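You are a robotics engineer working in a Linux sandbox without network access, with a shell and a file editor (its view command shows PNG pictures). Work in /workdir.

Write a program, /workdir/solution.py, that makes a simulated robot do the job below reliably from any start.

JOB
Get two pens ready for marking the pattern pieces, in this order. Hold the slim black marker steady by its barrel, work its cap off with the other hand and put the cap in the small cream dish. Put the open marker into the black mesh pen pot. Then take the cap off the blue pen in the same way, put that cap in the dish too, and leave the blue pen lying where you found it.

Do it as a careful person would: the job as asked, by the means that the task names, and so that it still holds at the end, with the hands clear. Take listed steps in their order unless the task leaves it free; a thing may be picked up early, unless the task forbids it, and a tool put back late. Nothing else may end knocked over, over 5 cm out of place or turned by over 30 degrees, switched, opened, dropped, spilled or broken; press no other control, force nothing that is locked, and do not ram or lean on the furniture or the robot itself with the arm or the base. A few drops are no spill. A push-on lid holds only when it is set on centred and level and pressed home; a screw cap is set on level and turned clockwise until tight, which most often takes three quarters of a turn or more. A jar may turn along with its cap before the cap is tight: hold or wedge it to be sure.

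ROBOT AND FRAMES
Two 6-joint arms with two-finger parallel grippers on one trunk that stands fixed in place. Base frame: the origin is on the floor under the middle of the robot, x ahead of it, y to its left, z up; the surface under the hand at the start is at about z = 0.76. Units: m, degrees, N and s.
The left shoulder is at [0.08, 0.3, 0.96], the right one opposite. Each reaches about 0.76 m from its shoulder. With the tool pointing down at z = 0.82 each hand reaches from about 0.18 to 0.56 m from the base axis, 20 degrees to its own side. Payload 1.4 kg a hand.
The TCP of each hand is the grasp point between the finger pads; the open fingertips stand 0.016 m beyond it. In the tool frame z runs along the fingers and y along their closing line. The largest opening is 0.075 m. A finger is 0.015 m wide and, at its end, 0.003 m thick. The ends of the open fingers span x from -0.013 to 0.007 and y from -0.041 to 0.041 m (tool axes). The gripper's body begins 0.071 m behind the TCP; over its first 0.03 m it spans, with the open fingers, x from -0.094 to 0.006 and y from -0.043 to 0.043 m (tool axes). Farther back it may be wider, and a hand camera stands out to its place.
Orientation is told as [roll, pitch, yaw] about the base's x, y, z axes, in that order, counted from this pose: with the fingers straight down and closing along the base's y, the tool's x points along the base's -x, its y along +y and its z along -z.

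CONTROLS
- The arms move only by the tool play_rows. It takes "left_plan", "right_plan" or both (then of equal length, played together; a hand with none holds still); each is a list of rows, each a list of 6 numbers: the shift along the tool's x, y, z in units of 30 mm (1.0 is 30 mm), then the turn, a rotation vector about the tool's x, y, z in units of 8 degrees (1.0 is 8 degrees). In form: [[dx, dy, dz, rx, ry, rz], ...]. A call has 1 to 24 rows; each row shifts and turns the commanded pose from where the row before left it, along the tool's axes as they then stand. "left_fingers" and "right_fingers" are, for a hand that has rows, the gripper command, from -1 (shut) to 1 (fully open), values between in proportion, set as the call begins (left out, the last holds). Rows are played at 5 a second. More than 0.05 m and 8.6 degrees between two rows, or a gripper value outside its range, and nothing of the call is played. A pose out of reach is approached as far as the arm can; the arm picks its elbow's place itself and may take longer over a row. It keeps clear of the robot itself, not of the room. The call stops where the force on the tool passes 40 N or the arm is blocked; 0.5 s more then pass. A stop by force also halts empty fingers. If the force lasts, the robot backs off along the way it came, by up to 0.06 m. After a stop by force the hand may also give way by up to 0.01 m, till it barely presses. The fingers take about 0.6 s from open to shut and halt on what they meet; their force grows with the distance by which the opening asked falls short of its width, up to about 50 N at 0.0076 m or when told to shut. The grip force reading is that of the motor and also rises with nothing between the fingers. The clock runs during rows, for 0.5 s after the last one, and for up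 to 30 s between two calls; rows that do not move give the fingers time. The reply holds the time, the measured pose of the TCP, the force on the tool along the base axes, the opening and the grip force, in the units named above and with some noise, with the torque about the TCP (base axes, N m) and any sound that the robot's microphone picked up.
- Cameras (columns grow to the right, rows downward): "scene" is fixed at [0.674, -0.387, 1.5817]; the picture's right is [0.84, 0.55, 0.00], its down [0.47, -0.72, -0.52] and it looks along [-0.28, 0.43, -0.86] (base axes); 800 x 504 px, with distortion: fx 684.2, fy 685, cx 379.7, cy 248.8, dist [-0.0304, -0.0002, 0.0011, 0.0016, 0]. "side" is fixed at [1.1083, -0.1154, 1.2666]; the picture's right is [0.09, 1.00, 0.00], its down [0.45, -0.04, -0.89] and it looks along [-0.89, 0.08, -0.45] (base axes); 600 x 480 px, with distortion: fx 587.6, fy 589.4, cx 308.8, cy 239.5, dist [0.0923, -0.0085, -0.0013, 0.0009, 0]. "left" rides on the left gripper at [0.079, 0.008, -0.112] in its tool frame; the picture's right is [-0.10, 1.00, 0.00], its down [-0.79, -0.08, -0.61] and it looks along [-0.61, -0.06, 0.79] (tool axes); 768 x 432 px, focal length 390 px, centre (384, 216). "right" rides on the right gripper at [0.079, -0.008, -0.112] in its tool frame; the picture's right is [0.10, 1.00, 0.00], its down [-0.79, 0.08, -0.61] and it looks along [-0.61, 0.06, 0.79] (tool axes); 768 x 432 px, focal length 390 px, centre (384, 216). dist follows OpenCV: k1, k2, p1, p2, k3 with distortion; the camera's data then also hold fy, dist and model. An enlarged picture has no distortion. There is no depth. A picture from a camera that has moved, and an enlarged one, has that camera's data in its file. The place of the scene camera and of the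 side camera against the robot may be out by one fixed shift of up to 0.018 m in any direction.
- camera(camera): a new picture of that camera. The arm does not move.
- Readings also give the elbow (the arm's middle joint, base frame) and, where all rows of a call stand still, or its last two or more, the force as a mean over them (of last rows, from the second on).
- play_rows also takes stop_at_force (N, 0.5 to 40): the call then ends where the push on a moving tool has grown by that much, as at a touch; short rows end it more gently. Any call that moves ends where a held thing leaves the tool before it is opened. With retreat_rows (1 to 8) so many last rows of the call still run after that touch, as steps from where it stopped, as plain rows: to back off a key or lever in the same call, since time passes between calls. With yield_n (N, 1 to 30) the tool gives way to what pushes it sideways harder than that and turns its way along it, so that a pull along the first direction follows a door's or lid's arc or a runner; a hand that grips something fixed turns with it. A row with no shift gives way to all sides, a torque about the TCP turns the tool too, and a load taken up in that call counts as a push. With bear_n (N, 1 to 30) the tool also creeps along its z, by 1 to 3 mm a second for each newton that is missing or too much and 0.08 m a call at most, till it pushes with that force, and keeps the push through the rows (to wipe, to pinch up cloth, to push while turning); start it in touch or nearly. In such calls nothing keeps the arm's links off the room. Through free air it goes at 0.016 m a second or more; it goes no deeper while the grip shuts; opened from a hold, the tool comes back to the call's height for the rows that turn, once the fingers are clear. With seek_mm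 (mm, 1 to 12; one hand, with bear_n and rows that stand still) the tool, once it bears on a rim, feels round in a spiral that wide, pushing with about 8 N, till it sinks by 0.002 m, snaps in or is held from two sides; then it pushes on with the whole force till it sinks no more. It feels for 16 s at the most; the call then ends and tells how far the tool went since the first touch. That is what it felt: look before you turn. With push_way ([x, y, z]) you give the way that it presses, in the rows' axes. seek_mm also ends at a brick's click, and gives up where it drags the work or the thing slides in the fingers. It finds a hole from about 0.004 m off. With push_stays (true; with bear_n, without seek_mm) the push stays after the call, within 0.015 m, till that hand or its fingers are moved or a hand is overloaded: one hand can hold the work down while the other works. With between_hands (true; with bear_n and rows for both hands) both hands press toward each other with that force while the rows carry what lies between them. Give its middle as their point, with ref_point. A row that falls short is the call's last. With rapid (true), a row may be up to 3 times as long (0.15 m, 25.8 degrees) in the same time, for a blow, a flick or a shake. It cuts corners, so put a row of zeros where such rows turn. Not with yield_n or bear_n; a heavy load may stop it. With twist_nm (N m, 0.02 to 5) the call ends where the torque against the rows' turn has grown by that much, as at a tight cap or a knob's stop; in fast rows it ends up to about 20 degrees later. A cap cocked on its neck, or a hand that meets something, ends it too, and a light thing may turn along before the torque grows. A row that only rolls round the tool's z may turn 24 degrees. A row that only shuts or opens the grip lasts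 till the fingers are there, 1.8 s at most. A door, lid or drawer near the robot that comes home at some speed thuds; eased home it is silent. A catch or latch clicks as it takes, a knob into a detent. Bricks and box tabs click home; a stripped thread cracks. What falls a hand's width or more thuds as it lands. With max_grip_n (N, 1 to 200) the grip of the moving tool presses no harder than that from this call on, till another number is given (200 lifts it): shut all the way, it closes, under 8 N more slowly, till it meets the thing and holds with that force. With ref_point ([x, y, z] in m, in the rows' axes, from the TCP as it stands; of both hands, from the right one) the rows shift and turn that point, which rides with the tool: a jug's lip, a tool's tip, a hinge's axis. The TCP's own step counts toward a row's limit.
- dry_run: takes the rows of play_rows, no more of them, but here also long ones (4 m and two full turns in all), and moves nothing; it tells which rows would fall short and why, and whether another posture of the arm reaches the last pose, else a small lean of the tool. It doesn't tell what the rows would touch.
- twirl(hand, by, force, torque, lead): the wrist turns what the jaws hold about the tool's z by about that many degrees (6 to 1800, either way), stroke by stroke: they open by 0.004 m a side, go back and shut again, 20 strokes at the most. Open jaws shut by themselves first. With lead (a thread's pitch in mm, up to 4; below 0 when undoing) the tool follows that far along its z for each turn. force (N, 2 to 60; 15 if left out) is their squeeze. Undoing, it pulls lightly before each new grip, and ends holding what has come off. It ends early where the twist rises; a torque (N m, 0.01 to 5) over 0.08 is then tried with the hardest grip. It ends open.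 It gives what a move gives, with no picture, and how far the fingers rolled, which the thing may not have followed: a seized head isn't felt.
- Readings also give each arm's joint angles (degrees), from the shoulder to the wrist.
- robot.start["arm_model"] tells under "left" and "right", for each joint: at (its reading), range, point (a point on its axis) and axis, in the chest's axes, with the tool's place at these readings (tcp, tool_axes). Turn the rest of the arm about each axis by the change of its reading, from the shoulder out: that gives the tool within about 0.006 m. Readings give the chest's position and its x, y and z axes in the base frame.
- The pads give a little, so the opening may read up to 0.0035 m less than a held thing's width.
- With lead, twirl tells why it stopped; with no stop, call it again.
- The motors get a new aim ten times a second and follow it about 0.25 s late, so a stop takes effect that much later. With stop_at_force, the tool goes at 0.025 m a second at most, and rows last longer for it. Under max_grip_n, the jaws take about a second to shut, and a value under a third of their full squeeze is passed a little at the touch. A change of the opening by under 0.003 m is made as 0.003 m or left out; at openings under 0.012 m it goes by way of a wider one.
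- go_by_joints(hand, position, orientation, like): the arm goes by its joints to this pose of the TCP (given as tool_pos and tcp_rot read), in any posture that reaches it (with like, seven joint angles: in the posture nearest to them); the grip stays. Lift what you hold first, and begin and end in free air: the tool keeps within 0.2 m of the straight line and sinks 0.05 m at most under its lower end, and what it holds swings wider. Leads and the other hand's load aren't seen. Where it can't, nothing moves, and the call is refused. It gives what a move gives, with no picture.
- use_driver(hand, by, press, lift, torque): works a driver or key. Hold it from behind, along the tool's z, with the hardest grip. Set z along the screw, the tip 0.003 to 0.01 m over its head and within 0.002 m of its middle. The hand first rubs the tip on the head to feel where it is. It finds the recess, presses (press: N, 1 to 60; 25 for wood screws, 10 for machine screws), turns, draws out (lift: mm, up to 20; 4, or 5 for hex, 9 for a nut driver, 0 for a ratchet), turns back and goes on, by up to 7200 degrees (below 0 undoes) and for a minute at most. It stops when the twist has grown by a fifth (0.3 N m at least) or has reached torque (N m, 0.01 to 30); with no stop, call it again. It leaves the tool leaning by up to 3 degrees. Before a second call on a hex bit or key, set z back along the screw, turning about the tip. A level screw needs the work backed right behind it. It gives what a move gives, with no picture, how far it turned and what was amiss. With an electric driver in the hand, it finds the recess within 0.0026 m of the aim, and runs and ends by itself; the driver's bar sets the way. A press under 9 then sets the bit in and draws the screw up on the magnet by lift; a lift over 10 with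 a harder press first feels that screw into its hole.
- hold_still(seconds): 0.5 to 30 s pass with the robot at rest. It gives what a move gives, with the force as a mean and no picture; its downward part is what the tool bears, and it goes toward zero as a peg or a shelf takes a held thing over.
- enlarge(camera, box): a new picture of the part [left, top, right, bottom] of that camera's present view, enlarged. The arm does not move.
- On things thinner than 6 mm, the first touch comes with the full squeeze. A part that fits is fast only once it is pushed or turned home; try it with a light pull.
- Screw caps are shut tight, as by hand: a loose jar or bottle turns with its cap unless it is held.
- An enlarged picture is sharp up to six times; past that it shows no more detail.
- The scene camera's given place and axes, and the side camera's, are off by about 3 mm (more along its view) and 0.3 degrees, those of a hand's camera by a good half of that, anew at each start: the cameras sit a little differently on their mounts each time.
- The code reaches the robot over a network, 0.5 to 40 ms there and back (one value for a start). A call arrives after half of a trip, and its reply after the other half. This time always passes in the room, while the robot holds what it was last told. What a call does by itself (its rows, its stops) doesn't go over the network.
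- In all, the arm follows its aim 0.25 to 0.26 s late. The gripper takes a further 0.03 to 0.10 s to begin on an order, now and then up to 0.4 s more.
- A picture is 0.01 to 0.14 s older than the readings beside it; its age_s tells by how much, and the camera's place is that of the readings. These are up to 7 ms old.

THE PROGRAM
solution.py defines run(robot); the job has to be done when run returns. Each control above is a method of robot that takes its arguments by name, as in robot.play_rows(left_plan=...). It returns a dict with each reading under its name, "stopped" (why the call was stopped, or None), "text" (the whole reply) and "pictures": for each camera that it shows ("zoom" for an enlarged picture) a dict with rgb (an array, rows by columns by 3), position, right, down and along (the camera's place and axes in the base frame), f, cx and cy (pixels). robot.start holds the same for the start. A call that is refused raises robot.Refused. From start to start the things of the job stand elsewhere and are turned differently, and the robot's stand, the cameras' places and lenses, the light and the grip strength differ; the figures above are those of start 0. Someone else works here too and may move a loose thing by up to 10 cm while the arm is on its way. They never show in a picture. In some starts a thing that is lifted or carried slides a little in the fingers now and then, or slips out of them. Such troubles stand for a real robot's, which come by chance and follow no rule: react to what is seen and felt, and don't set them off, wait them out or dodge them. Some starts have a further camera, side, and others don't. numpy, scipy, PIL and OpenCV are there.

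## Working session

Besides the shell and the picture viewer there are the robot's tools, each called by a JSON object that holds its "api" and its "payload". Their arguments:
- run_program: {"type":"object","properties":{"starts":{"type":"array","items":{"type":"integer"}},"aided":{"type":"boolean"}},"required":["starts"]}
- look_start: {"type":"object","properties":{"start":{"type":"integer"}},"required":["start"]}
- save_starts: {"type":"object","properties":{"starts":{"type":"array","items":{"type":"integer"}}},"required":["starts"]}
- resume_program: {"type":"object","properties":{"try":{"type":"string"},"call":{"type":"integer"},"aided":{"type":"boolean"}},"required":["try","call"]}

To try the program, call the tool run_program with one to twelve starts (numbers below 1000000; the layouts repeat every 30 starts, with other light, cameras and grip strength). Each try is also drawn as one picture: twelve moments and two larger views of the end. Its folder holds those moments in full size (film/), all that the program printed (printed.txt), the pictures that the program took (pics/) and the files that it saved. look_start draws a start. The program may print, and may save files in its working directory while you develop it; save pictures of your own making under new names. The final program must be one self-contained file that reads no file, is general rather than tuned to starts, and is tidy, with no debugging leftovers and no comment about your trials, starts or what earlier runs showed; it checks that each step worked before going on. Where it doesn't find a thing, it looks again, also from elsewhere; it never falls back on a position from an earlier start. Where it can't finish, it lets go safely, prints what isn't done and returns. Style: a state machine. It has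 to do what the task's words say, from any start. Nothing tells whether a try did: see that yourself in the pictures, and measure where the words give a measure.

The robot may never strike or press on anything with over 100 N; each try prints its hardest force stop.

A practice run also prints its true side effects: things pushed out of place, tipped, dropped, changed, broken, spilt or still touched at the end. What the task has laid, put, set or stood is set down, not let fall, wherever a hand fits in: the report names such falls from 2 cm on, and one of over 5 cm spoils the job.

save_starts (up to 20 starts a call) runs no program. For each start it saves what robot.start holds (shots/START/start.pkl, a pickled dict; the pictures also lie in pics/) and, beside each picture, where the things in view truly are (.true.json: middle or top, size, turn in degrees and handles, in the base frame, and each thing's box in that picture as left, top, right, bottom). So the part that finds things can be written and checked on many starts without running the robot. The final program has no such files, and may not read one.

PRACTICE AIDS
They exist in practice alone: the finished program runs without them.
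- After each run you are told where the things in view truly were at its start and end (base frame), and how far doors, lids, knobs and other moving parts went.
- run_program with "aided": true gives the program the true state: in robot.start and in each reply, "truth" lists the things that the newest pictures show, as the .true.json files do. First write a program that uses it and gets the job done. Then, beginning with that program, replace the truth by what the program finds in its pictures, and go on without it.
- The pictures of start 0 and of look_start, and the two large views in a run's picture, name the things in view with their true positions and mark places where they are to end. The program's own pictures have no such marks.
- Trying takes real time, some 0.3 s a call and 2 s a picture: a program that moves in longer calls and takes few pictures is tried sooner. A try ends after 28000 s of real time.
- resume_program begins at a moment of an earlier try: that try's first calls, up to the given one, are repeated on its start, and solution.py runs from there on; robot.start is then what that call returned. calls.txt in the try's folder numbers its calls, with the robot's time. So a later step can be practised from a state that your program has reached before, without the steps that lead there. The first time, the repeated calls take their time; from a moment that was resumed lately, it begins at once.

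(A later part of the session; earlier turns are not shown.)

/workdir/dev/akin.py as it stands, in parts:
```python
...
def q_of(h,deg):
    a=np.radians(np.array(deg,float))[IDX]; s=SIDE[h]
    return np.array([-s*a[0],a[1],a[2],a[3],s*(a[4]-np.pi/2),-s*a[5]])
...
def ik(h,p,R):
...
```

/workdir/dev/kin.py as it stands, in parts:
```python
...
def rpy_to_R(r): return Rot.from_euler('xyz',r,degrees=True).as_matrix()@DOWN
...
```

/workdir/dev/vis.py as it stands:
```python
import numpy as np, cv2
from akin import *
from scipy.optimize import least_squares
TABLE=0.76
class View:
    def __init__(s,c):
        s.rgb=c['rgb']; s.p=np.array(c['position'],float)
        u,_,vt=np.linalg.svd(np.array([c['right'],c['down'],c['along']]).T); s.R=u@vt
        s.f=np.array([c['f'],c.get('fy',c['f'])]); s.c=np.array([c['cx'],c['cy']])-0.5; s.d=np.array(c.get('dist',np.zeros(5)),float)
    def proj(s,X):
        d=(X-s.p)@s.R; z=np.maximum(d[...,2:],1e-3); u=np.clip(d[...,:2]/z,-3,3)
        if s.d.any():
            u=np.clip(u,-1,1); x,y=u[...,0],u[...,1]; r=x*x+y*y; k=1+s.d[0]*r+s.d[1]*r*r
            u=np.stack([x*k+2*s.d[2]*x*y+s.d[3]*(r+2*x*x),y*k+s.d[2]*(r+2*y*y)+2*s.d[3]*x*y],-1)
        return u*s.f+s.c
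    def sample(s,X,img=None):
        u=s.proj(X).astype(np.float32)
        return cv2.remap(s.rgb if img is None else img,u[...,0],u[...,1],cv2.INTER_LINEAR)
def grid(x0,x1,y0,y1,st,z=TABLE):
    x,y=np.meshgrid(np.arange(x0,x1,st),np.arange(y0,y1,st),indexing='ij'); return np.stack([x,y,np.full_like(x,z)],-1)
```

View /workdir/dev/v.png

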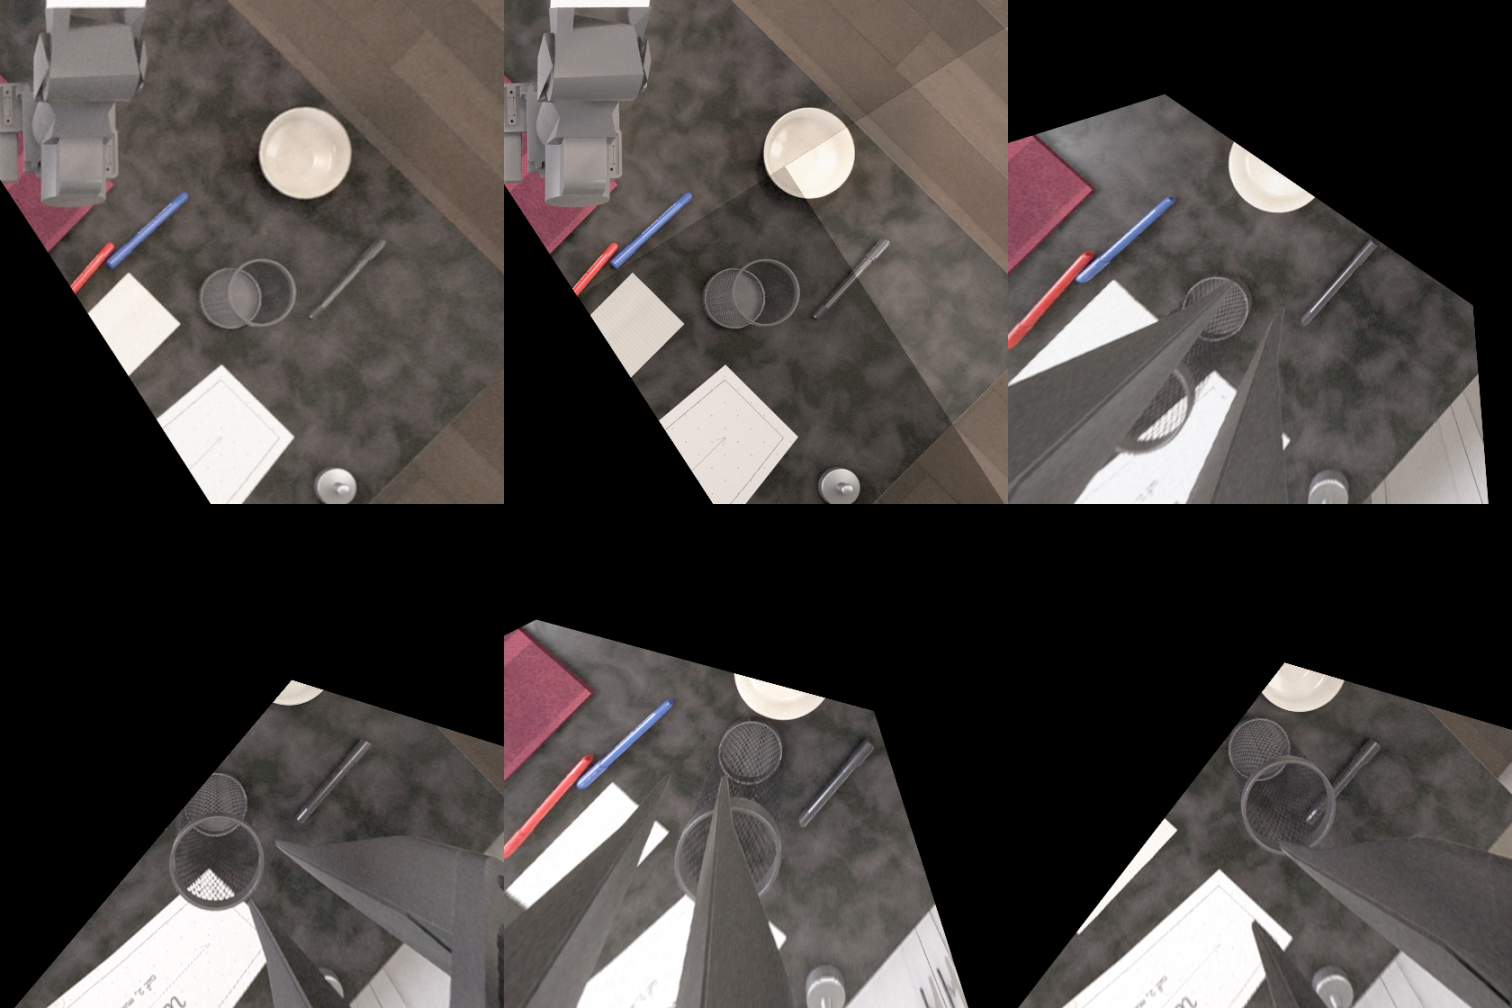

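```bash
cd /workdir; cat >> dev/vis.py <<'E'
ST=0.00125
def blur(a,s): return cv2.GaussianBlur(a,(0,0),s)
def finger_mask(h,v0,p,R,w):
    m=np.zeros(v0.rgb.shape[:2],np.uint8)
    for s in (-1,1):
        pts=[[x,s*(w/2+y),z] for x,z,t in ((.007,.018,.004),(-.008,.018,.004),(.008,-.055,.03),(-.094,-.05,.03),(.008,-.075,.03)) for y in (-.001,t)]
        cv2.fillConvexPoly(m,cv2.convexHull(v0.proj(p+np.array(pts)@R.T).astype(np.int32)),1)
    pts=[[x,y,z] for x in(.008,-.094) for y in(-.05,.05) for z in(-.062,-.1)]
    cv2.fillConvexPoly(m,cv2.convexHull(v0.proj(p+np.array(pts)@R.T).astype(np.int32)),1)
    return cv2.dilate(m,np.ones((9,9)))
def texture(v,G,hide=None):
    ok=np.ones(v.rgb.shape[:2],np.float32) if hide is None else (1-hide).astype(np.float32)
    ok[[0,-1]]=0; ok[:,[0,-1]]=0
    img=v.rgb.astype(np.float32).mean(2)
    if hide is not None: img=blur(img,0.8)
    g=np.log(v.sample(G,img)+8); m=(v.sample(G,ok)>0.99).astype(np.float32)
    d=blur(g*m,1.1)/(blur(m,1.1)+1e-4)-blur(g*m,5)/(blur(m,5)+1e-4)
    d=d/np.sqrt(blur(d*d*m,4)/(blur(m,4)+1e-4)+0.03**2)
    return d*m,m
def match(ref,cur,G,half,search,step):
    (a,ma),(b,mb)=ref,cur; out=[]
    k=2*half+1; good=(cv2.blur(ma,(k,k))>0.9)&(cv2.blur(mb,(k,k))>0.93); e=half+search
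    for i in range(e,a.shape[0]-e,step):
        for j in range(e,a.shape[1]-e,step):
            if not good[i,j]: continue
            c=cv2.matchTemplate(a[i-e:i+e+1,j-e:j+e+1],b[i-half:i+half+1,j-half:j+half+1],cv2.TM_CCOEFF_NORMED)
            y,x=np.unravel_index(c.argmax(),c.shape)
            if c[y,x]<0.55 or min(x,y)==0 or max(x,y)==2*search: continue
            dy=0.5*(c[y+1,x]-c[y-1,x])/(2*c[y,x]-c[y+1,x]-c[y-1,x]+1e-9); dx=0.5*(c[y,x+1]-c[y,x-1])/(2*c[y,x]-c[y,x+1]-c[y,x-1]+1e-9)
            out.append(np.r_[G[i,j],G[i,j]+ST*np.array([y+dy-search,x+dx-search,0])])
    return np.array(out).reshape(-1,6)
def register(v,ref,G,hide):
    import copy
    v=copy.copy(v); p0,R0=v.p,v.R
    K=np.array([[v.f[0],0,v.c[0]],[0,v.f[1],v.c[1]],[0,0,1]])
    near=(np.linalg.norm(G-v.p,axis=2)<3.2*(v.p[2]-TABLE))
    for half,search,step in ((16,36,14),(14,5,10),(14,3,10)):
        t,m=texture(v,G,hide); M=match(ref,(t,m*near),G,half,search,step)
        if len(M)<10: return None
        u=v.proj(M[:,:3]); X=M[:,3:].copy()
        if search>10:
            H,inl=cv2.findHomography(M[:,:2].copy()*1000,X[:,:2].copy()*1000,cv2.RANSAC,2.0)
            if H is None or inl.sum()<8: return None
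            u=u[inl[:,0]>0]; X=X[inl[:,0]>0]
        w=np.linalg.norm(X-v.p,axis=1)[:,None]/v.f[0]/0.0003
        def res(x):
            v.p=p0+x[:3]; v.R=rv(x[3:])@R0
            return np.r_[((v.proj(X)-u)*w).ravel(),x[:3]/0.05,x[3:]/0.2]
        s=least_squares(res,np.zeros(6),loss='soft_l1',x_scale=0.01); s=least_squares(res,s.x,loss='cauchy',x_scale=0.01); r=np.linalg.norm(res(s.x)[:-6].reshape(-1,2),axis=1)
    return v,X[r<3],u[r<3],np.median(r)*.3,np.linalg.inv(s.jac.T@s.jac)
E
cat > dev/t2.py <<'E'
import pickle,sys,time; from vis import *
np.set_printoptions(precision=1,suppress=True,linewidth=200)
for run in sys.argv[1:]:
    L=pickle.load(open(f'runs/{run}/log.pkl','rb'))
    G=grid(0.15,1.0,-0.45,0.45,ST); out=[]
    ref=texture(View(L[0][1]['pictures']['scene']),G)
    for e in L[5:]:
        h,r,c,cp,cR,e1=e; t=time.time()
        v=View(c['pictures'][h]); p,R=np.array(r[h+'_tool_pos']),rpy_to_R(r[h+'_tcp_rot'])
        o=register(v,ref,G,finger_mask(h,v,p,R,r[h+'_gripper_width']))
        if o is None: print(h,'fail'); continue
        w,X,u,med,C=o; dR=w.R@v.R.T; pt=w.p+dR@(p-v.p)
        if run==sys.argv[1]: print(h,len(X),'%.2f'%med,'dp',(pt-p)*1000,'drot',np.degrees(Rot.from_matrix(dR).as_rotvec()),'tool',R.T@np.degrees(Rot.from_matrix(dR).as_rotvec()),'sd %.1f'%(1000*np.sqrt(np.trace(C[:3,:3]))),np.degrees(q_of(h,r[h+'_joint angles'])).round().astype(int),'%.1f'%(time.time()-t))
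        out.append(dict(h=h,q=q_of(h,r[h+'_joint angles']),qc=ik(h,cp,cR)[0],p=p,R=R,vp=v.p,vR=v.R,wp=w.p,wR=w.R,X=X,u=u,C=C))
    pickle.dump(out,open(f'runs/{run}/reg.pkl','wb'))
E
python3 dev/t2.py 004_start0 004_start1 004_start10
```

```text
left 330 0.83 dp [3.1 8.4 2.1] drot [ 2.7  0.5 -0.3] tool [-2.   1.8  0.8] sd 0.2 [-27  36  64  64  -2   1] 1.3
left 177 0.90 dp [ 7.6  7.2 -2.6] drot [2.9 0.6 0.1] tool [-2.3 -1.7  0.9] sd 0.3 [-28  54  39  60  -2 -78] 0.7
left 273 0.77 dp [ 4.9  8.3 -2. ] drot [ 3.  -0.   0.1] tool [-2.8  0.7  0.8] sd 0.2 [-36  34  75  48  -3 -24] 0.8
left 185 0.84 dp [ 5.6  5.4 -2. ] drot [ 2.9  0.4 -0.2] tool [-2.  -1.4  1.6] sd 0.3 [-35  34  74  38   7 -82] 0.7
left 222 0.82 dp [4.9 6.7 0. ] drot [ 2.7  0.4 -0.8] tool [-0.6 -2.2  1.7] sd 0.4 [ -28   25   86   54   19 -106] 0.9
left 162 0.57 dp [ 8.9  7.5 -4.8] drot [ 3.3 -0.   0.2] tool [-1.2 -2.8  1.2] sd 0.3 [ -38   45   64   40   -2 -107] 0.6
left 177 0.76 dp [ 6.7  4.7 -2.1] drot [ 3.1  0.5 -0.8] tool [-1.1 -3.   0.6] sd 0.4 [ -24   46   57   71  -16 -107] 0.9
left 140 0.58 dp [ 8.5  6.3 -6.2] drot [3.1 0.1 0.5] tool [-1.9 -2.4  0.9] sd 0.4 [-33  38  80  24 -10 -93] 0.6
left 166 0.82 dp [ 5.  10.6 -1.3] drot [ 3.  -0.1  0. ] tool [-0.2  2.7  1.3] sd 0.3 [-45  41  69  42   8  40] 0.8
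left 113 1.03 dp [ 5.6  6.4 -3.9] drot [2.3 0.7 0.3] tool [-1.9 -1.3  0.8] sd 0.4 [-18  12 126  -1 -14 -79] 0.9
left 125 0.59 dp [ 8.2  6.2 -3. ] drot [2.5 0.6 0.1] tool [-1.9 -1.7  0.1] sd 0.6 [-20  43  66  45 -31 -81] 0.5
left 222 0.81 dp [ 6.5  7.6 -1.4] drot [ 2.8  0.7 -0.2] tool [-2.  -2.   0.6] sd 0.3 [-20  31  81  50 -10 -84] 0.8
left 174 0.87 dp [ 4.9  5.5 -3.3] drot [ 2.5  0.8 -0.2] tool [-2.2 -1.1  0.8] sd 0.4 [-16  26  99  27 -14 -69] 0.7
left 154 0.94 dp [ 6.2  7.  -3.1] drot [ 3.  -0.3 -0. ] tool [-2.8 -0.5  0.8] sd 0.3 [-38  52  42  62  -6 -48] 0.9
left 89 0.72 dp [ 2.5  8.6 -2.3] drot [ 3.2  0.2 -0.2] tool [2.3 1.7 1.5] sd 0.6 [-31  34  89  26  -1 102] 0.8
left 54 1.21 dp [ 4.1 11.7 -4.8] drot [2.8 0.  0.5] tool [1.6 2.3 0.6] sd 0.6 [-35  10 112  22 -11  86] 1.0
left 82 0.91 dp [4.6 9.5 2.8] drot [ 3.1 -0.1 -0.6] tool [0.5 2.9 1.1] sd 0.5 [-41  40  67  66   5  62] 0.8
left 157 0.67 dp [2.9 6.8 1.2] drot [ 3.1  0.6 -0.4] tool [1.3 2.4 1.7] sd 0.4 [-34  55  44  60  14  76] 0.8
left 219 0.92 dp [ 4.   3.8 -1.5] drot [ 3.   0.5 -0.3] tool [-2.7 -0.2  1.4] sd 0.3 [-30  53  38  66   6 -46] 1.1
left 197 0.64 dp [ 6.6  4.9 -4.8] drot [ 3.1  0.5 -0.3] tool [-1.4 -2.5  1.4] sd 0.3 [ -25   50   54   49   -1 -101] 0.8
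left 280 0.81 dp [4.3 8.5 1. ] drot [ 2.8  0.5 -0.4] tool [-2.4  1.6  0.5] sd 0.2 [-26  46  52  72 -10  -7] 1.1
left 153 0.55 dp [ 6.7  2.5 -2.9] drot [2.4 1.1 0.4] tool [-2.7 -0.4  0.1] sd 0.4 [-17  50  64  26 -27 -58] 0.7
left 188 0.98 dp [ 4.4  6.9 -1.8] drot [2.8 0.5 0.1] tool [-2.7  0.2  0.8] sd 0.2 [-26  39  69  46  -5 -36] 1.0
left 168 0.75 dp [ 7.6  5.8 -4.5] drot [2.9 0.5 0.1] tool [-1.6 -2.4  0.5] sd 0.3 [ -26   33   92   23  -21 -100] 0.7
left 80 0.55 dp [2.8 7.2 4.2] drot [ 1.3  1.5 -1.1] tool [-1.3  1.5  1.1] sd 0.6 [ 0 28 93 60  0  0] 0.7
right 249 0.87 dp [ 3.  -6.1 -3.6] drot [-2.3  2.9  1.5] tool [ 0.8  3.6 -1.6] sd 0.2 [23 21 89 50  3  6] 1.2
right 238 0.85 dp [ 1.5 -4.3 -3.9] drot [-2.3  2.7  1.6] tool [ 2.3  2.7 -1.6] sd 0.3 [23 37 70 55  4 33] 1.1
right 260 0.69 dp [ 1.7  3.  -3. ] drot [-1.2  2.5  1.8] tool [ 3.1 -0.9 -0.5] sd 0.2 [ 20  45  59  66  26 106] 0.9
right 391 0.59 dp [11.4 -4.5 -2.5] drot [-3.3  2.2  1.5] tool [-3.   1.8 -2.5] sd 0.2 [ 42  45  58  66 -13 -71] 1.2
right 404 0.56 dp [ 8.1 -4.1  0.6] drot [-2.1  2.5  1.9] tool [-1.8  2.6 -2. ] sd 0.2 [ 32  45  56  77  -1 -42] 1.1
right 231 0.59 dp [ 9.7 -7.5 -5.6] drot [-3.5  2.4  1.4] tool [-1.5  3.  -2.9] sd 0.3 [ 41  42  68  43 -17 -32] 1.0
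right 248 0.81 dp [ 2.7 -1.3 -4.6] drot [-1.6  2.6  1.7] tool [ 0.3  3.4 -0.6] sd 0.2 [15 32 77 54 23 -1] 1.1
right 333 0.63 dp [13.1 -3.3 -4.8] drot [-3.8  2.1  1.4] tool [-3.1  1.  -3.2] sd 0.2 [ 45  37  75  39 -21 -80] 1.1
right 238 0.82 dp [ 0.8 -0.3 -0.5] drot [-1.4  2.8  1.9] tool [ 2.   2.8 -1.2] sd 0.2 [15 38 72 62 14 29] 1.1
right 210 0.49 dp [ 1.7  6.3 -8.1] drot [-1.1  2.8  1.6] tool [ 3.4  0.2 -0.5] sd 0.4 [ 8 50 56 47 23 87] 0.8
right 349 0.70 dp [ 2.4 -2.3 -6.1] drot [-2.1  2.3  1.4] tool [ 3.2  1.2 -0.4] sd 0.2 [23 30 89 42 23 61] 1.3
right 297 0.66 dp [  3.9  -2.1 -11.3] drot [-2.7  2.2  1.4] tool [ 3.6  0.2 -1. ] sd 0.2 [ 28  21 110  15  16  81] 1.1
right 131 0.94 dp [ 0.7 -2.9 -0.5] drot [-2.1  3.3  1.8] tool [ 2.1  2.8 -2.6] sd 0.3 [ 26  31  81  55 -11  36] 1.0
right 171 0.62 dp [-0.7  2.7 -7.2] drot [-1.9  3.4  1.8] tool [ 3.3  1.2 -2.5] sd 0.4 [17 45 55 57 -8 69] 0.8
right 306 0.60 dp [ 2.2 -1.8 -1.6] drot [-1.8  2.5  1.6] tool [ 3.3  0.6 -0.6] sd 0.2 [23 46 62 66 19 71] 1.0
right 426 0.58 dp [ 9.5 -5.2 -2.2] drot [-2.5  2.6  1.5] tool [-2.8  2.  -1.9] sd 0.1 [ 32  36  75  59  -5 -60] 1.0
right 275 0.51 dp [ 1.8  1.9 -8.2] drot [-2.2  2.9  1.8] tool [ 3.6 -0.7 -1.8] sd 0.3 [ 25  36  75  43   3 104] 0.8
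right 249 0.56 dp [ 3.4 -0.9 -9.4] drot [-2.2  3.1  1.5] tool [ 3.6 -0.6 -1.7] sd 0.3 [ 26  36  78  38  -1 101] 0.7
right 280 0.68 dp [  3.4  -3.7 -11.1] drot [-3.2  2.5  1.5] tool [ 3.8  0.3 -2. ] sd 0.2 [33 34 86 30 -1 79] 0.9
right 251 0.67 dp [ 3.4 -3.3 -9.1] drot [-2.8  3.2  1.6] tool [ 3.5  0.2 -2.8] sd 0.3 [ 33  39  66  48 -16  90] 0.9
right 254 0.67 dp [ 3.3 -0.1 -8. ] drot [-1.9  2.2  1.5] tool [ 2.   2.5 -0.2] sd 0.3 [19 44 66 44 32 33] 0.9
right 354 0.67 dp [10.6 -1.4 -8.3] drot [-3.1  2.2  1.2] tool [-3.4 -0.  -2.1] sd 0.2 [ 32  10 120  11  -5 -97] 1.1
right 247 0.68 dp [ 0.1  0.7 -8.3] drot [-2.1  3.2  1.8] tool [ 3.3  1.6 -2.2] sd 0.4 [21 46 51 56 -3 66] 0.8
right 266 0.66 dp [-0.4  1.1 -7.7] drot [-1.9  2.2  1.7] tool [ 3.2  0.9 -0.6] sd 0.3 [20 56 40 61 25 70] 0.9
right 126 0.40 dp [2.2 2.9 2. ] drot [0.1 3.3 1.8] tool [-0.1  3.2 -1.8] sd 0.5 [ 0 28 92 60  0  0] 0.7
left fail
```

```bash
cd /workdir; cat > dev/t3.py <<'E'
import pickle,sys,time; from vis import *
np.set_printoptions(precision=2,suppress=True,linewidth=200)
def fit(D,use):
    names={'w':7,'off':12,'cam':12,'base':6,'grav':3,'back':6}
    def unpack(x):
        o={};i=0
        for k,n in names.items():
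            if k in use: o[k]=x[i:i+n]; i+=n
            else: o[k]=np.zeros(n)
        return o
    def err(x):
        o=unpack(x); E=[]
        for a,h in enumerate(SIDE):
            S=[d for d in D if d['h']==h]; g=lambda k:np.array([d[k] for d in S])
            q=ik(h,g('p'),g('R'))[0]; p0,R0=fk(h,q)
            ph=q[:,1]+q[:,2]+q[:,3]-np.pi/2; t4=np.cos(ph)*(0.5+0.5*np.cos(q[:,4])); t3=0.3*t4+np.cos(q[:,1]+q[:,2]-np.pi/2-B2); t2=t3+1.5*np.sin(q[:,1])
            dq=o['off'][6*a:6*a+6]+np.c_[0*t2,t2*o['grav'][0],t3*o['grav'][1],t4*o['grav'][2],0*t2,0*t2]+o['back']*np.tanh((q-g('qc'))/0.003)
            p,R=fk(h,q+dq); p=p+o['base'][3*a:3*a+3]
            c=np.einsum('nji,nj->ni',R0,g('vp')-p0)+o['cam'][6*a:6*a+3]; cR=R@rv(o['cam'][6*a+3:6*a+6])@R0.transpose(0,2,1)@g('vR')
            cp=p+np.einsum('nij,nj->ni',R,c); W=rv(o['w'][3:6]); c0=np.array([.5,0,.76])
            cp=(cp-c0)@W.T*(1+o['w'][6])+c0+o['w'][:3]; cR=W@cR
            dR=Rot.from_matrix(g('wR')@cR.transpose(0,2,1)).as_rotvec()
            E.append(np.c_[(g('wp')-cp+np.cross(dR,g('p')-g('vp')))*1000,np.degrees(dR)])
        return np.vstack(E)
    def res(x):
        o=unpack(x)
        return np.r_[(err(x)/[.6,.6,.6,.15,.15,.15]).ravel(),o['w']/[.01,.01,.01,.005,.005,.005,.015],o['off']/.05,o['cam']/np.tile([.0015]*3+[.003]*3,2),o['base']/.01,o['grav']/.02,o['back']/.02]
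    s=least_squares(res,np.zeros(sum(names[k] for k in use)),loss='soft_l1',x_scale=.01)
    print(use,'rms',np.sqrt((err(s.x)**2).mean(0))); return unpack(s.x),err(s.x)
for run in sys.argv[1:]:
    D=[d for d in pickle.load(open(f'runs/{run}/reg.pkl','rb')) if len(d['X'])>100]
    print(run,len(D))
    for use in (['w','off'],['w','off','cam'],['w','off','cam','base'],['w','off','cam','grav'],['w','off','cam','grav','back']):
        o,E=fit(D,use)
    print(' w',o['w'][:3]*1000,np.degrees(o['w'][3:6]),o['w'][6]*100,'\n off',np.degrees(o['off']),'\n cam',o['cam']*np.tile([1000]*3+[57.3]*3,2),'\n grav',np.degrees(o['grav']),'back',np.degrees(o['back']))
E
python3 dev/t3.py 004_start0 004_start1 004_start10
```

```text
004_start0 46
['w', 'off'] rms [2.   1.32 0.94 0.18 0.17 0.17]
['w', 'off', 'cam'] rms [0.87 1.02 0.82 0.16 0.13 0.17]
['w', 'off', 'cam', 'base'] rms [0.79 1.04 0.83 0.16 0.13 0.17]
['w', 'off', 'cam', 'grav'] rms [0.86 1.01 0.76 0.15 0.13 0.17]
['w', 'off', 'cam', 'grav', 'back'] rms [0.56 0.61 0.51 0.14 0.13 0.07]
 w [18.88  8.41  4.84] [ 0.21 -0.95  0.39] 0.4714279516970372 
 off [-1.17 -0.33  0.64  1.58  1.76  0.13 -0.23  0.35 -0.07  3.47 -0.09 -1.66] 
 cam [ 0.03 -2.13 -0.78  0.12 -0.1   0.04  1.34 -1.7  -0.21  0.14  0.05  0.02] 
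 grav [ 0.32 -0.1   0.42] back [ 0.2   0.07 -0.02 -0.02  0.09  0.04]
004_start1 41
['w', 'off'] rms [1.62 1.41 1.51 0.36 0.24 0.17]
['w', 'off', 'cam'] rms [1.45 1.47 1.51 0.32 0.24 0.17]
['w', 'off', 'cam', 'base'] rms [1.54 1.45 1.45 0.31 0.22 0.17]
['w', 'off', 'cam', 'grav'] rms [1.44 1.51 1.41 0.32 0.23 0.17]
['w', 'off', 'cam', 'grav', 'back'] rms [1.29 1.45 1.41 0.32 0.25 0.16]
 w [ -6.82 -15.1   -0.76] [0.01 0.06 0.56] 3.0660882532700495 
 off [-0.57 -0.65  1.17 -0.52  0.11 -1.71 -1.29 -0.23  1.05  1.35  0.78 -0.28] 
 cam [ 0.49  0.41  0.7  -0.09 -0.21 -0.02  0.3   0.04 -0.35  0.1   0.03 -0.  ] 
 grav [ 0.31 -1.19  0.86] back [0.14 0.04 0.11 0.12 0.05 0.06]
004_start10 47
['w', 'off'] rms [1.51 1.41 1.16 0.35 0.21 0.17]
['w', 'off', 'cam'] rms [1.02 1.26 1.1  0.34 0.21 0.17]
['w', 'off', 'cam', 'base'] rms [1.04 1.17 1.03 0.33 0.2  0.18]
['w', 'off', 'cam', 'grav'] rms [1.   1.21 0.85 0.29 0.21 0.17]
['w', 'off', 'cam', 'grav', 'back'] rms [0.86 1.11 0.8  0.28 0.2  0.14]
 w [ 0.79 10.75  5.37] [ 0.11 -0.82  1.89] 1.5624591028917163 
 off [-1.22  0.05 -0.42 -3.26 -0.69 -5.03 -2.15 -0.14  0.09  0.97  0.69 -0.47] 
 cam [ 0.22 -1.71 -1.51 -0.02 -0.09  0.02  0.92 -0.2   0.72 -0.04  0.04  0.  ] 
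 grav [0.36 0.31 0.6 ] back [ 0.17  0.01 -0.01  0.01  0.1   0.01]
```

```bash
mkdir -p /workdir/dev/src; cd /workdir/dev/src; cat > a_head.py <<'E'
"""Uncap the black marker and the blue pen.

Both caps go into the dish, the marker into the pen pot, and the blue pen back to its place.

The arms' readings are off by up to centimetres, so the program first calibrates them: it
matches the marbling of the table in the hands' pictures with that in the scene camera's.
All places are then told in one "world" frame, which is tied to the scene camera and has the
table top at z = TABLE. The job itself is the state machine in class Job.
"""
import copy
from dataclasses import dataclass
from enum import Enum, auto

import cv2
import numpy as np
from scipy.optimize import least_squares
from scipy.spatial.transform import Rotation

DEG = np.pi / 180
UP = np.array([0.0, 0.0, 1.0])
TABLE = 0.76

DISH_RADIUS, DISH_HEIGHT, DISH_FLOOR = 0.059, 0.032, 0.006
POT_RADIUS, POT_HEIGHT, POT_FLOOR = 0.040, 0.098, 0.003

# Places along a pen are counted from the middle of its barrel toward its cap.
REAR, CAP_MOUTH, NIB, CAP_TOP = -0.0675, 0.041, 0.0675, 0.075
BARREL_RADIUS, CAP_RADIUS = 0.0053, 0.0063


# ---------------------------------------------------------------------------- geometry

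def unit(v):
    return v / np.maximum(np.linalg.norm(v, axis=-1, keepdims=True), 1e-12)


def length(v):
    return np.sqrt(np.sum(np.square(v), axis=-1))


def turn(axis, angle):
    """Rotation matrices about the coordinate axis 0, 1 or 2."""
    angle = np.asarray(angle, float)
    i, j = (axis + 1) % 3, (axis + 2) % 3
    matrix = np.zeros(angle.shape + (3, 3))
    matrix[..., axis, axis] = 1
    matrix[..., i, i] = matrix[..., j, j] = np.cos(angle)
    matrix[..., j, i] = np.sin(angle)
    matrix[..., i, j] = -matrix[..., j, i]
    return matrix


def from_rotvec(vector):
    return Rotation.from_rotvec(vector).as_matrix()


def to_rotvec(matrix):
    return Rotation.from_matrix(matrix).as_rotvec()


def apply(matrix, vector):
    return (matrix @ np.asarray(vector)[..., None])[..., 0]


def transposed(matrix):
    return np.swapaxes(matrix, -1, -2)


def direction(heading, pitch=0.0):
    heading, pitch = np.broadcast_arrays(heading, pitch)
    level = np.cos(pitch)
    return np.stack([np.cos(heading) * level, np.sin(heading) * level, np.sin(pitch)], -1)


def shortfall(value, wanted):
    """A cost that is 0 from the wanted value up, and 1 where the value is 0."""
    return np.square(np.maximum(0, 1 - value / wanted))


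def search(cost, low, high, count=1500, rounds=7, seeds=None):
    """Minimise a cost of rows of parameters within a box, by sampling ever closer."""
    random = np.random.default_rng(0)
    low, high = np.array(low, float), np.array(high, float)
    rows = random.uniform(low, high, (count, len(low)))
    if seeds is not None:
        rows = np.vstack([seeds, rows])
    costs = cost(rows)
    brood = max(min(count, 150), count // 6)
    for step in range(rounds):
        keep = np.argsort(costs)[:max(3, brood // (8 + 4 * step))]
        spread = 0.12 * 0.02 ** (step / rounds) * (high - low)
        children = rows[random.choice(keep, brood)] + random.normal(size=(brood, len(low))) * spread
        children = np.clip(children, low, high)
        rows, costs = np.vstack([rows[keep], children]), np.r_[costs[keep], cost(children)]
    return rows[costs.argmin()], costs.min()


@dataclass
class Rod:
    """The pose of a pen or of its cap: the place 0 along it, and the way toward the cap's top."""
    origin: np.ndarray
    axis: np.ndarray

    def at(self, place):
        return self.origin + np.asarray(place)[..., None] * self.axis

    def shifted(self, shift):
        return Rod(self.origin + shift, self.axis)

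    def out_of(self, position, rotation):
        """This pose, given in a tool's frame, in the frame in which the tool's pose is told."""
        return Rod(position + apply(rotation, self.origin), apply(rotation, self.axis))

    def into(self, position, rotation):
        back = transposed(rotation)
        return Rod(apply(back, self.origin - position), apply(back, self.axis))
E
cat > b_arm.py <<'E'


# ---------------------------------------------------------------------------- the arms

UPPER_ARM, WRIST_LINK = 0.264, 0.074
FOREARM = np.array([0.245, 0.0, 0.06])
WRIST_IN_TOOL = np.array([-0.044, 0.0, -0.1663])
CAMERA_IN_TOOL = np.array([0.079, 0.0, -0.112])
JOINT_LIMITS = DEG * np.array([[-148, -88, 2, -88, -88, -118], [148, 118, 175, 88, 88, 118]])
FINGERTIP, FULL_OPENING = 0.016, 0.075

# Balls that cover a finger (x, distance from its pad, z, radius) and the rest of the hand.
FINGER_BALLS = np.array([
    [0.000, 0.001, 0.010, 0.006], [-0.004, 0.000, -0.003, 0.011], [-0.004, 0.003, -0.021, 0.012],
    [-0.024, 0.003, -0.021, 0.012], [-0.007, 0.010, -0.043, 0.016], [-0.038, 0.010, -0.042, 0.016],
    [-0.010, 0.014, -0.063, 0.019], [-0.048, 0.014, -0.063, 0.019], [-0.081, 0.014, -0.064, 0.018]])
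HAND_BALLS = np.array(
    [[x, y, -0.080, 0.022] for x in (-0.012, -0.044, -0.077) for y in (-0.026, 0.026)]
    + [[-0.044, 0, -0.110, 0.033], [-0.044, 0, -0.140, 0.033], [-0.083, 0, -0.100, 0.022]]
    + [[x, 0, -0.125, 0.014] for x in (0.0, 0.025, 0.05)] + [[0.085, 0, -0.123, 0.025]])
LINK_RADII = np.array([0.038, 0.040, 0.042, 0.045, 0.04, 0.04, 0.04, 0.045, 0.06, 0.05])


def chain(side, q):
    """Shoulder, elbow, fourth joint, wrist, the fourth link's axes and the tool's axes."""
    swing = turn(2, q[..., 0])
    shoulder = np.array([0.06, 0.3 * side, 0.96]) + 0.02 * swing[..., 0]
    elbow = shoulder + UPPER_ARM * (swing @ turn(1, q[..., 1]))[..., 2]
    pitch = q[..., 1] + q[..., 2] - np.pi / 2
    fourth = elbow + swing @ turn(1, pitch) @ FOREARM
    link = swing @ turn(1, pitch + q[..., 3])
    tool = link @ turn(2, q[..., 4]) @ turn(0, q[..., 5]) @ turn(1, np.pi / 2)
    return shoulder, elbow, fourth, fourth + WRIST_LINK * link[..., 0], link, tool


def forward(side, q):
    *_, wrist, _, tool = chain(side, q)
    return wrist - tool @ WRIST_IN_TOOL, tool


def inverse(side, position, rotation):
    """The joint angles for a tool pose, and their margin to the limits (below 0: out of reach)."""
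    wrist = position + rotation @ WRIST_IN_TOOL - np.array([0.06, 0.3 * side, 0.96])
    swing = np.arctan2(wrist[..., 1], wrist[..., 0])
    hand = turn(2, -swing) @ rotation @ turn(1, -np.pi / 2)
    pitch = np.arctan2(-hand[..., 2, 0], hand[..., 0, 0])
    out = length(wrist[..., :2]) - 0.02 - WRIST_LINK * np.cos(pitch)
    up = wrist[..., 2] + WRIST_LINK * np.sin(pitch)
    fore = length(FOREARM)
    stretch = (out ** 2 + up ** 2 - UPPER_ARM ** 2 - fore ** 2) / (2 * UPPER_ARM * fore)
    bend = np.arccos(np.clip(stretch, -1, 1))
    lift = np.arctan2(out, up) - np.arctan2(fore * np.sin(bend), UPPER_ARM + fore * np.cos(bend))
    elbow = bend + np.arctan2(FOREARM[2], FOREARM[0])
    q = np.stack([swing, lift, elbow, pitch - lift - elbow + np.pi / 2,
                  np.arcsin(np.clip(hand[..., 1, 0], -1, 1)),
                  np.arctan2(-hand[..., 1, 2], hand[..., 1, 1])], -1)
    margin = np.minimum(q - JOINT_LIMITS[0], JOINT_LIMITS[1] - q).min(-1)
    margin = np.minimum(margin, 78 * DEG - np.abs(q[..., 4]))
    return q, np.minimum(margin, 0.5 * (bend - 10 * DEG) - np.maximum(0, stretch - 1))


def sag_shape(q):
    """How the arm's weight bears on its joints, each in an arbitrary unit."""
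    pitch = q[..., 1] + q[..., 2] - np.pi / 2
    load = np.zeros_like(q)
    load[..., 3] = np.cos(pitch + q[..., 3]) * (0.5 + 0.5 * np.cos(q[..., 4]))
    load[..., 2] = 0.3 * load[..., 3] + np.cos(pitch - 0.24)
    load[..., 1] = load[..., 2] + 1.5 * np.sin(q[..., 1])
    return load


class Arm:
    """One arm: its readings, its calibration and what it holds. Poses are in the world frame."""

    def __init__(self, name, start):
        self.name = name
        self.side = 1 if name == "left" else -1
        self.base_shift, self.base_turn = np.zeros(3), np.eye(3)
        self.offsets, self.sag, self.slack, self.mount = np.zeros((4, 6))
        self.load = None
        self.read(start)
        self.command = self.read_pose
        self.home = self.read_q

    def read(self, reply):
        angles = Rotation.from_euler("xyz", reply[self.name + "_tcp_rot"], degrees=True)
        self.read_pose = (np.array(reply[self.name + "_tool_pos"], float),
                          angles.as_matrix() @ np.diag([-1.0, 1.0, -1.0]))
        self.read_q = inverse(self.side, *self.read_pose)[0]
        self.opening = float(reply[self.name + "_gripper_width"])

    @property
    def lag(self):
        """For each joint, from -1 to 1, the side of its command on which it has come to rest."""
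        return np.tanh((self.read_q - inverse(self.side, *self.command)[0]) / 0.003)

    @property
    def q(self):
        return self.read_q + self.offsets + self.sag * sag_shape(self.read_q) + self.slack * self.lag

    @property
    def commanded_q(self):
        q = inverse(self.side, *self.command)[0]
        return q + self.offsets + self.sag * sag_shape(q)

    @property
    def pose(self):
        return self.pose_at(self.q)

    def pose_at(self, q):
        position, rotation = forward(self.side, q)
        return position @ self.base_turn.T + self.base_shift, self.base_turn @ rotation

    def solve(self, position, rotation):
        return inverse(self.side, (position - self.base_shift) @ self.base_turn,
                       self.base_turn.T @ rotation)

    def command_for(self, q):
        return forward(self.side, q - self.offsets - self.sag * sag_shape(q))

    def balls(self, q, opening):
        """Centres and radii of balls that cover the arm; the fingers' come first, tips first."""
        shoulder, elbow, fourth, wrist, link, tool = chain(self.side, q)
        fingers = np.repeat(FINGER_BALLS + [0, opening / 2, 0, 0], 2, axis=0)
        fingers[::2, 1] *= -1
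        hand = np.vstack([fingers, HAND_BALLS])
        links = [wrist, wrist + 0.055 * link[..., 2], fourth + 0.045 * link[..., 2]]
        links += [fourth + share * (elbow - fourth) for share in (0, 0.2, 0.4, 0.6, 0.8, 1)]
        links.append((shoulder + elbow) / 2)
        centres = np.concatenate([
            wrist[..., None, :] + (hand[:, :3] - WRIST_IN_TOOL) @ transposed(tool),
            np.stack(links, -2)], -2)
        return centres @ self.base_turn.T + self.base_shift, np.r_[hand[:, 3], LINK_RADII]

    def hand_hulls(self):
        """The corners of the two fingers and of the gripper's body."""
        position, rotation = self.pose
        outline = ((0.007, 0.017, 0.004), (-0.007, 0.017, 0.004), (0.007, -0.055, 0.03),
                   (-0.065, -0.047, 0.03), (0.007, -0.075, 0.03), (-0.09, -0.075, 0.03))
        hulls = [[[x, side * (self.opening / 2 + y), z] for x, z, thick in outline for y in (0, thick)]
                 for side in (-1, 1)]
        half = max(0.044, self.opening / 2 + 0.03)
        hulls.append([[x, y, z] for x, z in ((0.007, -0.062), (-0.094, -0.052), (0.007, -0.1),
                                             (-0.094, -0.1)) for y in (-half, half)])
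        return [position + np.array(hull) @ rotation.T for hull in hulls]
E
cat > c_view.py <<'E'


# ---------------------------------------------------------------------------- pictures

def blur(image, sigma):
    return cv2.GaussianBlur(image, (0, 0), sigma)


def masked_blur(image, mask, sigma):
    return blur(image * mask, sigma) / (blur(mask, sigma) + 1e-4)


def plane_grid(middle, half, step, height=TABLE):
    """Points on a level square; rows run along x and columns along y."""
    ticks = np.arange(-round(half / step), round(half / step) + 1) * step
    x, y = np.meshgrid(middle[0] + ticks, middle[1] + ticks, indexing="ij")
    return np.stack([x, y, np.full_like(x, height)], -1)


class View:
    """A picture without distortion, its camera's pose, and the pixels that show the room."""

    def __init__(self, picture):
        self.rgb = np.asarray(picture["rgb"], np.float32)
        self.position = np.array(picture["position"], float)
        axes = np.array([picture["right"], picture["down"], picture["along"]], float).T
        self.rotation = Rotation.from_matrix(axes).as_matrix()
        self.focal = float(picture["f"])
        self.centre = np.array([picture["cx"], picture["cy"]], float) - 0.5
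        self.size = np.array(self.rgb.shape[1::-1])
        self.clear = np.pad(np.ones(self.size[::-1] - 4, np.float32), 2)

    def project(self, points):
        local = (points - self.position) @ self.rotation
        slope = local[..., :2] / np.maximum(local[..., 2:], 1e-3)
        return np.clip(slope, -8, 8) * self.focal + self.centre

    def ground(self, pixels, height=TABLE):
        """Where the rays through pixels meet a level plane."""
        slope = (np.asarray(pixels) - self.centre) / self.focal
        rays = slope @ self.rotation.T[:2] + self.rotation[:, 2]
        return self.position + rays * (height - self.position[2]) / rays[..., 2:]

    def sample(self, image, points):
        """The values of an image of this view's size at a table of world points."""
        return cv2.remap(image, self.project(points).astype(np.float32), None, cv2.INTER_LINEAR)

    def share_seen(self, points):
        return float(self.sample(self.clear, points[None]).mean())

    def hide_hull(self, points, border=7):
        if ((points - self.position) @ self.rotation[:, 2]).min() > 0.005:
            hull = cv2.convexHull(self.project(points).astype(np.int32))
            cv2.fillConvexPoly(self.clear, hull, 0)
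            cv2.polylines(self.clear, [hull], True, 0, border)

    def hide_balls(self, centres, radii):
        angles = np.linspace(0, 2 * np.pi, 12, endpoint=False)[:, None]
        for centre, radius in zip(centres, radii):
            ray = unit(centre - self.position)
            across = unit(np.cross(ray, self.rotation[:, 1]))
            ring = np.cos(angles) * across + np.sin(angles) * np.cross(ray, across)
            self.hide_hull(centre + radius * ring)

    def flat(self, grid):
        """The picture laid onto a grid of world points, and the mask of what it shows there."""
        middle = grid[len(grid) // 2, len(grid) // 2]
        cell = length(grid[1, 0] - grid[0, 0]) * self.focal / length(middle - self.position)
        smooth = blur(self.rgb, np.clip(0.4 * cell, 0.3, 1.5))
        return self.sample(smooth, grid), (self.sample(self.clear, grid) > 0.99).astype(np.float32)


def stitch(whole, tiles):
    """One view with twice the detail of the picture `whole`, from enlarged parts of it."""
    base = cv2.resize(np.asarray(whole["rgb"], np.float32), None, fx=2, fy=2)
    view = View(dict(whole, rgb=base, f=2 * whole["f"], cx=2 * whole["cx"], cy=2 * whole["cy"]))
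    total, weights = np.zeros_like(base), np.zeros(base.shape[:2], np.float32)
    for tile in map(View, tiles):
        scale = view.focal / tile.focal
        warp = np.c_[scale * np.eye(2), view.centre - scale * tile.centre]
        feather = cv2.distanceTransform(tile.clear.astype(np.uint8), cv2.DIST_L2, 3)
        rgb, weight = (cv2.warpAffine(a, warp, tuple(view.size)) for a in (tile.rgb, feather))
        gain = np.median((base[weight > 0] + 1) / (rgb[weight > 0] + 1), axis=0)
        total += rgb * gain * weight[..., None]
        weights += weight
    view.rgb = np.where(weights[..., None] > 0, total / np.maximum(weights, 1e-6)[..., None], base)
    view.clear *= weights > 0
    return view
E
cat > d_calib.py <<'E'


# ---------------------------------------------------------------------------- calibration

class Calibration:
    """Fits the errors of the arms and cameras to the hands' pictures of the table top."""

    CELL = 0.00125
    # The expected size of: the scene camera's tilt and distance; the base's shift and yaw; the
    # joints' sag and slack; and, for each arm, its joints' offsets and its camera's mount.
    SPREAD = np.r_[[0.35 * DEG] * 2, 0.015, 0.012, 0.012, 0.005, 0.4 * DEG,
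                   DEG * np.array([0, 0.3, 0.4, 0.4, 0, 0]), [0.1 * DEG] * 6,
                   np.tile(np.r_[DEG * np.array([1, 0.7, 1, 2.5, 2, 2.5]),
                                 [0.0015] * 3, [0.2 * DEG] * 3], 2)]
    POSE_NOISE = np.r_[[0.0005] * 3, [0.08 * DEG] * 3, 1e-4, 1e-4]

    def __init__(self, scene, arms):
        self.scene, self.arms = copy.copy(scene), arms
        self.pivot = scene.ground(scene.size * [0.5, 0.65])
        self.grid = plane_grid((0.55, 0.0), 0.47, self.CELL)
        self.map = self.marbling(scene)
        self.values = np.zeros(len(self.SPREAD))
        self.sightings = []
        self.table_points = np.zeros((0, 2))

    def marbling(self, view):
        rgb, mask = view.flat(self.grid)
        shade = np.log(rgb.mean(2) + 8)
        detail = masked_blur(shade, mask, 1.0) - masked_blur(shade, mask, 5)
        return mask * detail / np.sqrt(masked_blur(detail ** 2, mask, 4) + 0.03 ** 2), mask

    def match(self, view, half, reach, stride):
        """Pairs of points: where the view puts a patch of the table, and where the map has it."""
        (known, known_mask), (seen, seen_mask) = self.map, self.marbling(view)
        window, edge = (2 * half + 1,) * 2, half + reach
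        usable = (cv2.blur(known_mask, window) > 0.9) & (cv2.blur(seen_mask, window) > 0.93)
        usable &= length(self.grid - view.position) < 3.5 * (view.position[2] - TABLE)
        pairs = []
        for i, j in np.argwhere(usable[edge:-edge:stride, edge:-edge:stride]) * stride + edge:
            fit = cv2.matchTemplate(known[i - edge:i + edge + 1, j - edge:j + edge + 1],
                                    seen[i - half:i + half + 1, j - half:j + half + 1],
                                    cv2.TM_CCOEFF_NORMED)
            a, b = np.unravel_index(fit.argmax(), fit.shape)
            if fit[a, b] > 0.6 and 0 < min(a, b) and max(a, b) < 2 * reach:
                after, before = fit[[a + 1, a], [b, b + 1]], fit[[a - 1, a], [b, b - 1]]
                peak = [a, b] + 0.5 * (after - before) / (2 * fit[a, b] - after - before + 1e-9)
                pairs.append([self.grid[i, j], self.grid[i, j] + self.CELL * np.r_[peak - reach, 0]])
        return np.array(pairs).reshape(-1, 2, 3)

    def scene_view(self, view, errors=None):
        """A view of the scene camera with its tilt and distance put right."""
        tilt_x, tilt_y, stretch = self.values[:3] if errors is None else errors
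        tilt = from_rotvec([tilt_x, tilt_y, 0])
        view = copy.copy(view)
        view.position = self.pivot + (1 + stretch) * tilt @ (self.scene.position - self.pivot)
        view.rotation = tilt @ self.scene.rotation
        return view

    def register(self, view):
        """The view's true pose and the scene camera's tilt, with their covariance; or None."""
        guess, view = view, copy.copy(view)
        errors, prior = np.zeros(8), np.r_[[0.05] * 3, [0.2] * 3, [0.02] * 2]
        first_reach = 40 if len(self.sightings) < 8 else 16
        for half, reach, stride in ((16, first_reach, 14), (13, 4, 10), (13, 3, 10)):
            pairs = self.match(view, half, reach, stride)
            if len(pairs) < 12:
                return None
            agree = cv2.findHomography(1000 * pairs[:, 0, :2], 1000 * pairs[:, 1, :2],
                                       cv2.RANSAC, 1.8)[1]
            if agree is None or agree.sum() < 12:
                return None
            pairs = pairs[agree[:, 0] > 0]
            pixels, scene_pixels = view.project(pairs[:, 0]), self.scene.project(pairs[:, 1])

            def misfit(x):
                view.position = guess.position + x[:3]
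                view.rotation = from_rotvec(x[3:6]) @ guess.rotation
                gaps = view.ground(pixels) - self.scene_view(self.scene, [*x[6:], 0]).ground(scene_pixels)
                return np.r_[gaps[:, :2].ravel() / 0.0004, x / prior]

            fit = least_squares(misfit, errors, loss="soft_l1", x_scale=0.01, max_nfev=25)
            errors = fit.x
            good = length(misfit(errors)[:-8].reshape(-1, 2)) < 2.5
        if good.sum() < 25:
            return None
        points = pairs[good, 1, :2]
        crowded = (length(points[:, None] - points) < 0.02).sum(1) >= 6
        self.table_points = np.vstack([self.table_points, points[crowded]])
        return view, errors[6:], 6 * np.linalg.inv(fit.jac.T @ fit.jac)

    @staticmethod
    def camera_pose(arm, read_q, lag, position, rotation):
        """The true pose of a hand's camera, from the pose that the robot gives for it."""
        read_position, read_rotation = forward(arm.side, read_q)
        tool, axes = arm.pose_at(read_q + arm.offsets + arm.sag * sag_shape(read_q) + arm.slack * lag)
        back = transposed(read_rotation)
        return (tool + apply(axes, apply(back, position - read_position) + arm.mount[:3]),
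                axes @ from_rotvec(arm.mount[3:]) @ back @ rotation)

    def hand_view(self, arm, picture):
        view = View(picture)
        view.position, view.rotation = self.camera_pose(arm, arm.read_q, arm.lag,
                                                        view.position, view.rotation)
        return view

    def learn(self, arm, picture, view):
        """Refine the calibration by one more picture. Tells whether the picture was of use."""
        found = self.register(view)
        if found is None:
            return False
        true, tilt, covariance = found
        given = View(picture)
        weight = np.linalg.inv(np.linalg.cholesky(covariance + np.diag(self.POSE_NOISE ** 2)))
        self.sightings.append((arm, arm.read_q, arm.lag, given.position, given.rotation,
                               true.position, true.rotation, tilt, weight))
        self.fit()
        return True

    def count(self, arm):
        return sum(sighting[0] is arm for sighting in self.sightings)

    def adopt(self, values):
        self.values = values
        for arm, own in zip(self.arms, values[19:].reshape(2, 2, 6)):
            arm.base_shift, arm.base_turn = values[3:6], turn(2, values[6])
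            arm.sag, arm.slack = values[7:13], values[13:19]
            arm.offsets, arm.mount = own

    def fit(self):
        batches = [(arm, [np.array(column) for column in zip(*(s[1:] for s in self.sightings
                                                               if s[0] is arm))])
                   for arm in self.arms if self.count(arm)]

        def misfit(x):
            self.adopt(x * self.SPREAD)
            parts = [x]
            for arm, (*readings, positions, rotations, tilts, weights) in batches:
                position, rotation = self.camera_pose(arm, *readings)
                gaps = np.c_[self.pivot + (1 + self.values[2]) * (positions - self.pivot) - position,
                             to_rotvec(rotations @ transposed(rotation)), tilts - self.values[:2]]
                parts.append(apply(weights, gaps).ravel())
            return np.concatenate(parts)

        start = self.values / np.maximum(self.SPREAD, 1e-9)
        self.adopt(least_squares(misfit, start, loss="soft_l1", f_scale=2, max_nfev=15,
                                 ftol=1e-4).x * self.SPREAD)
E
```

```text
(no output)
```

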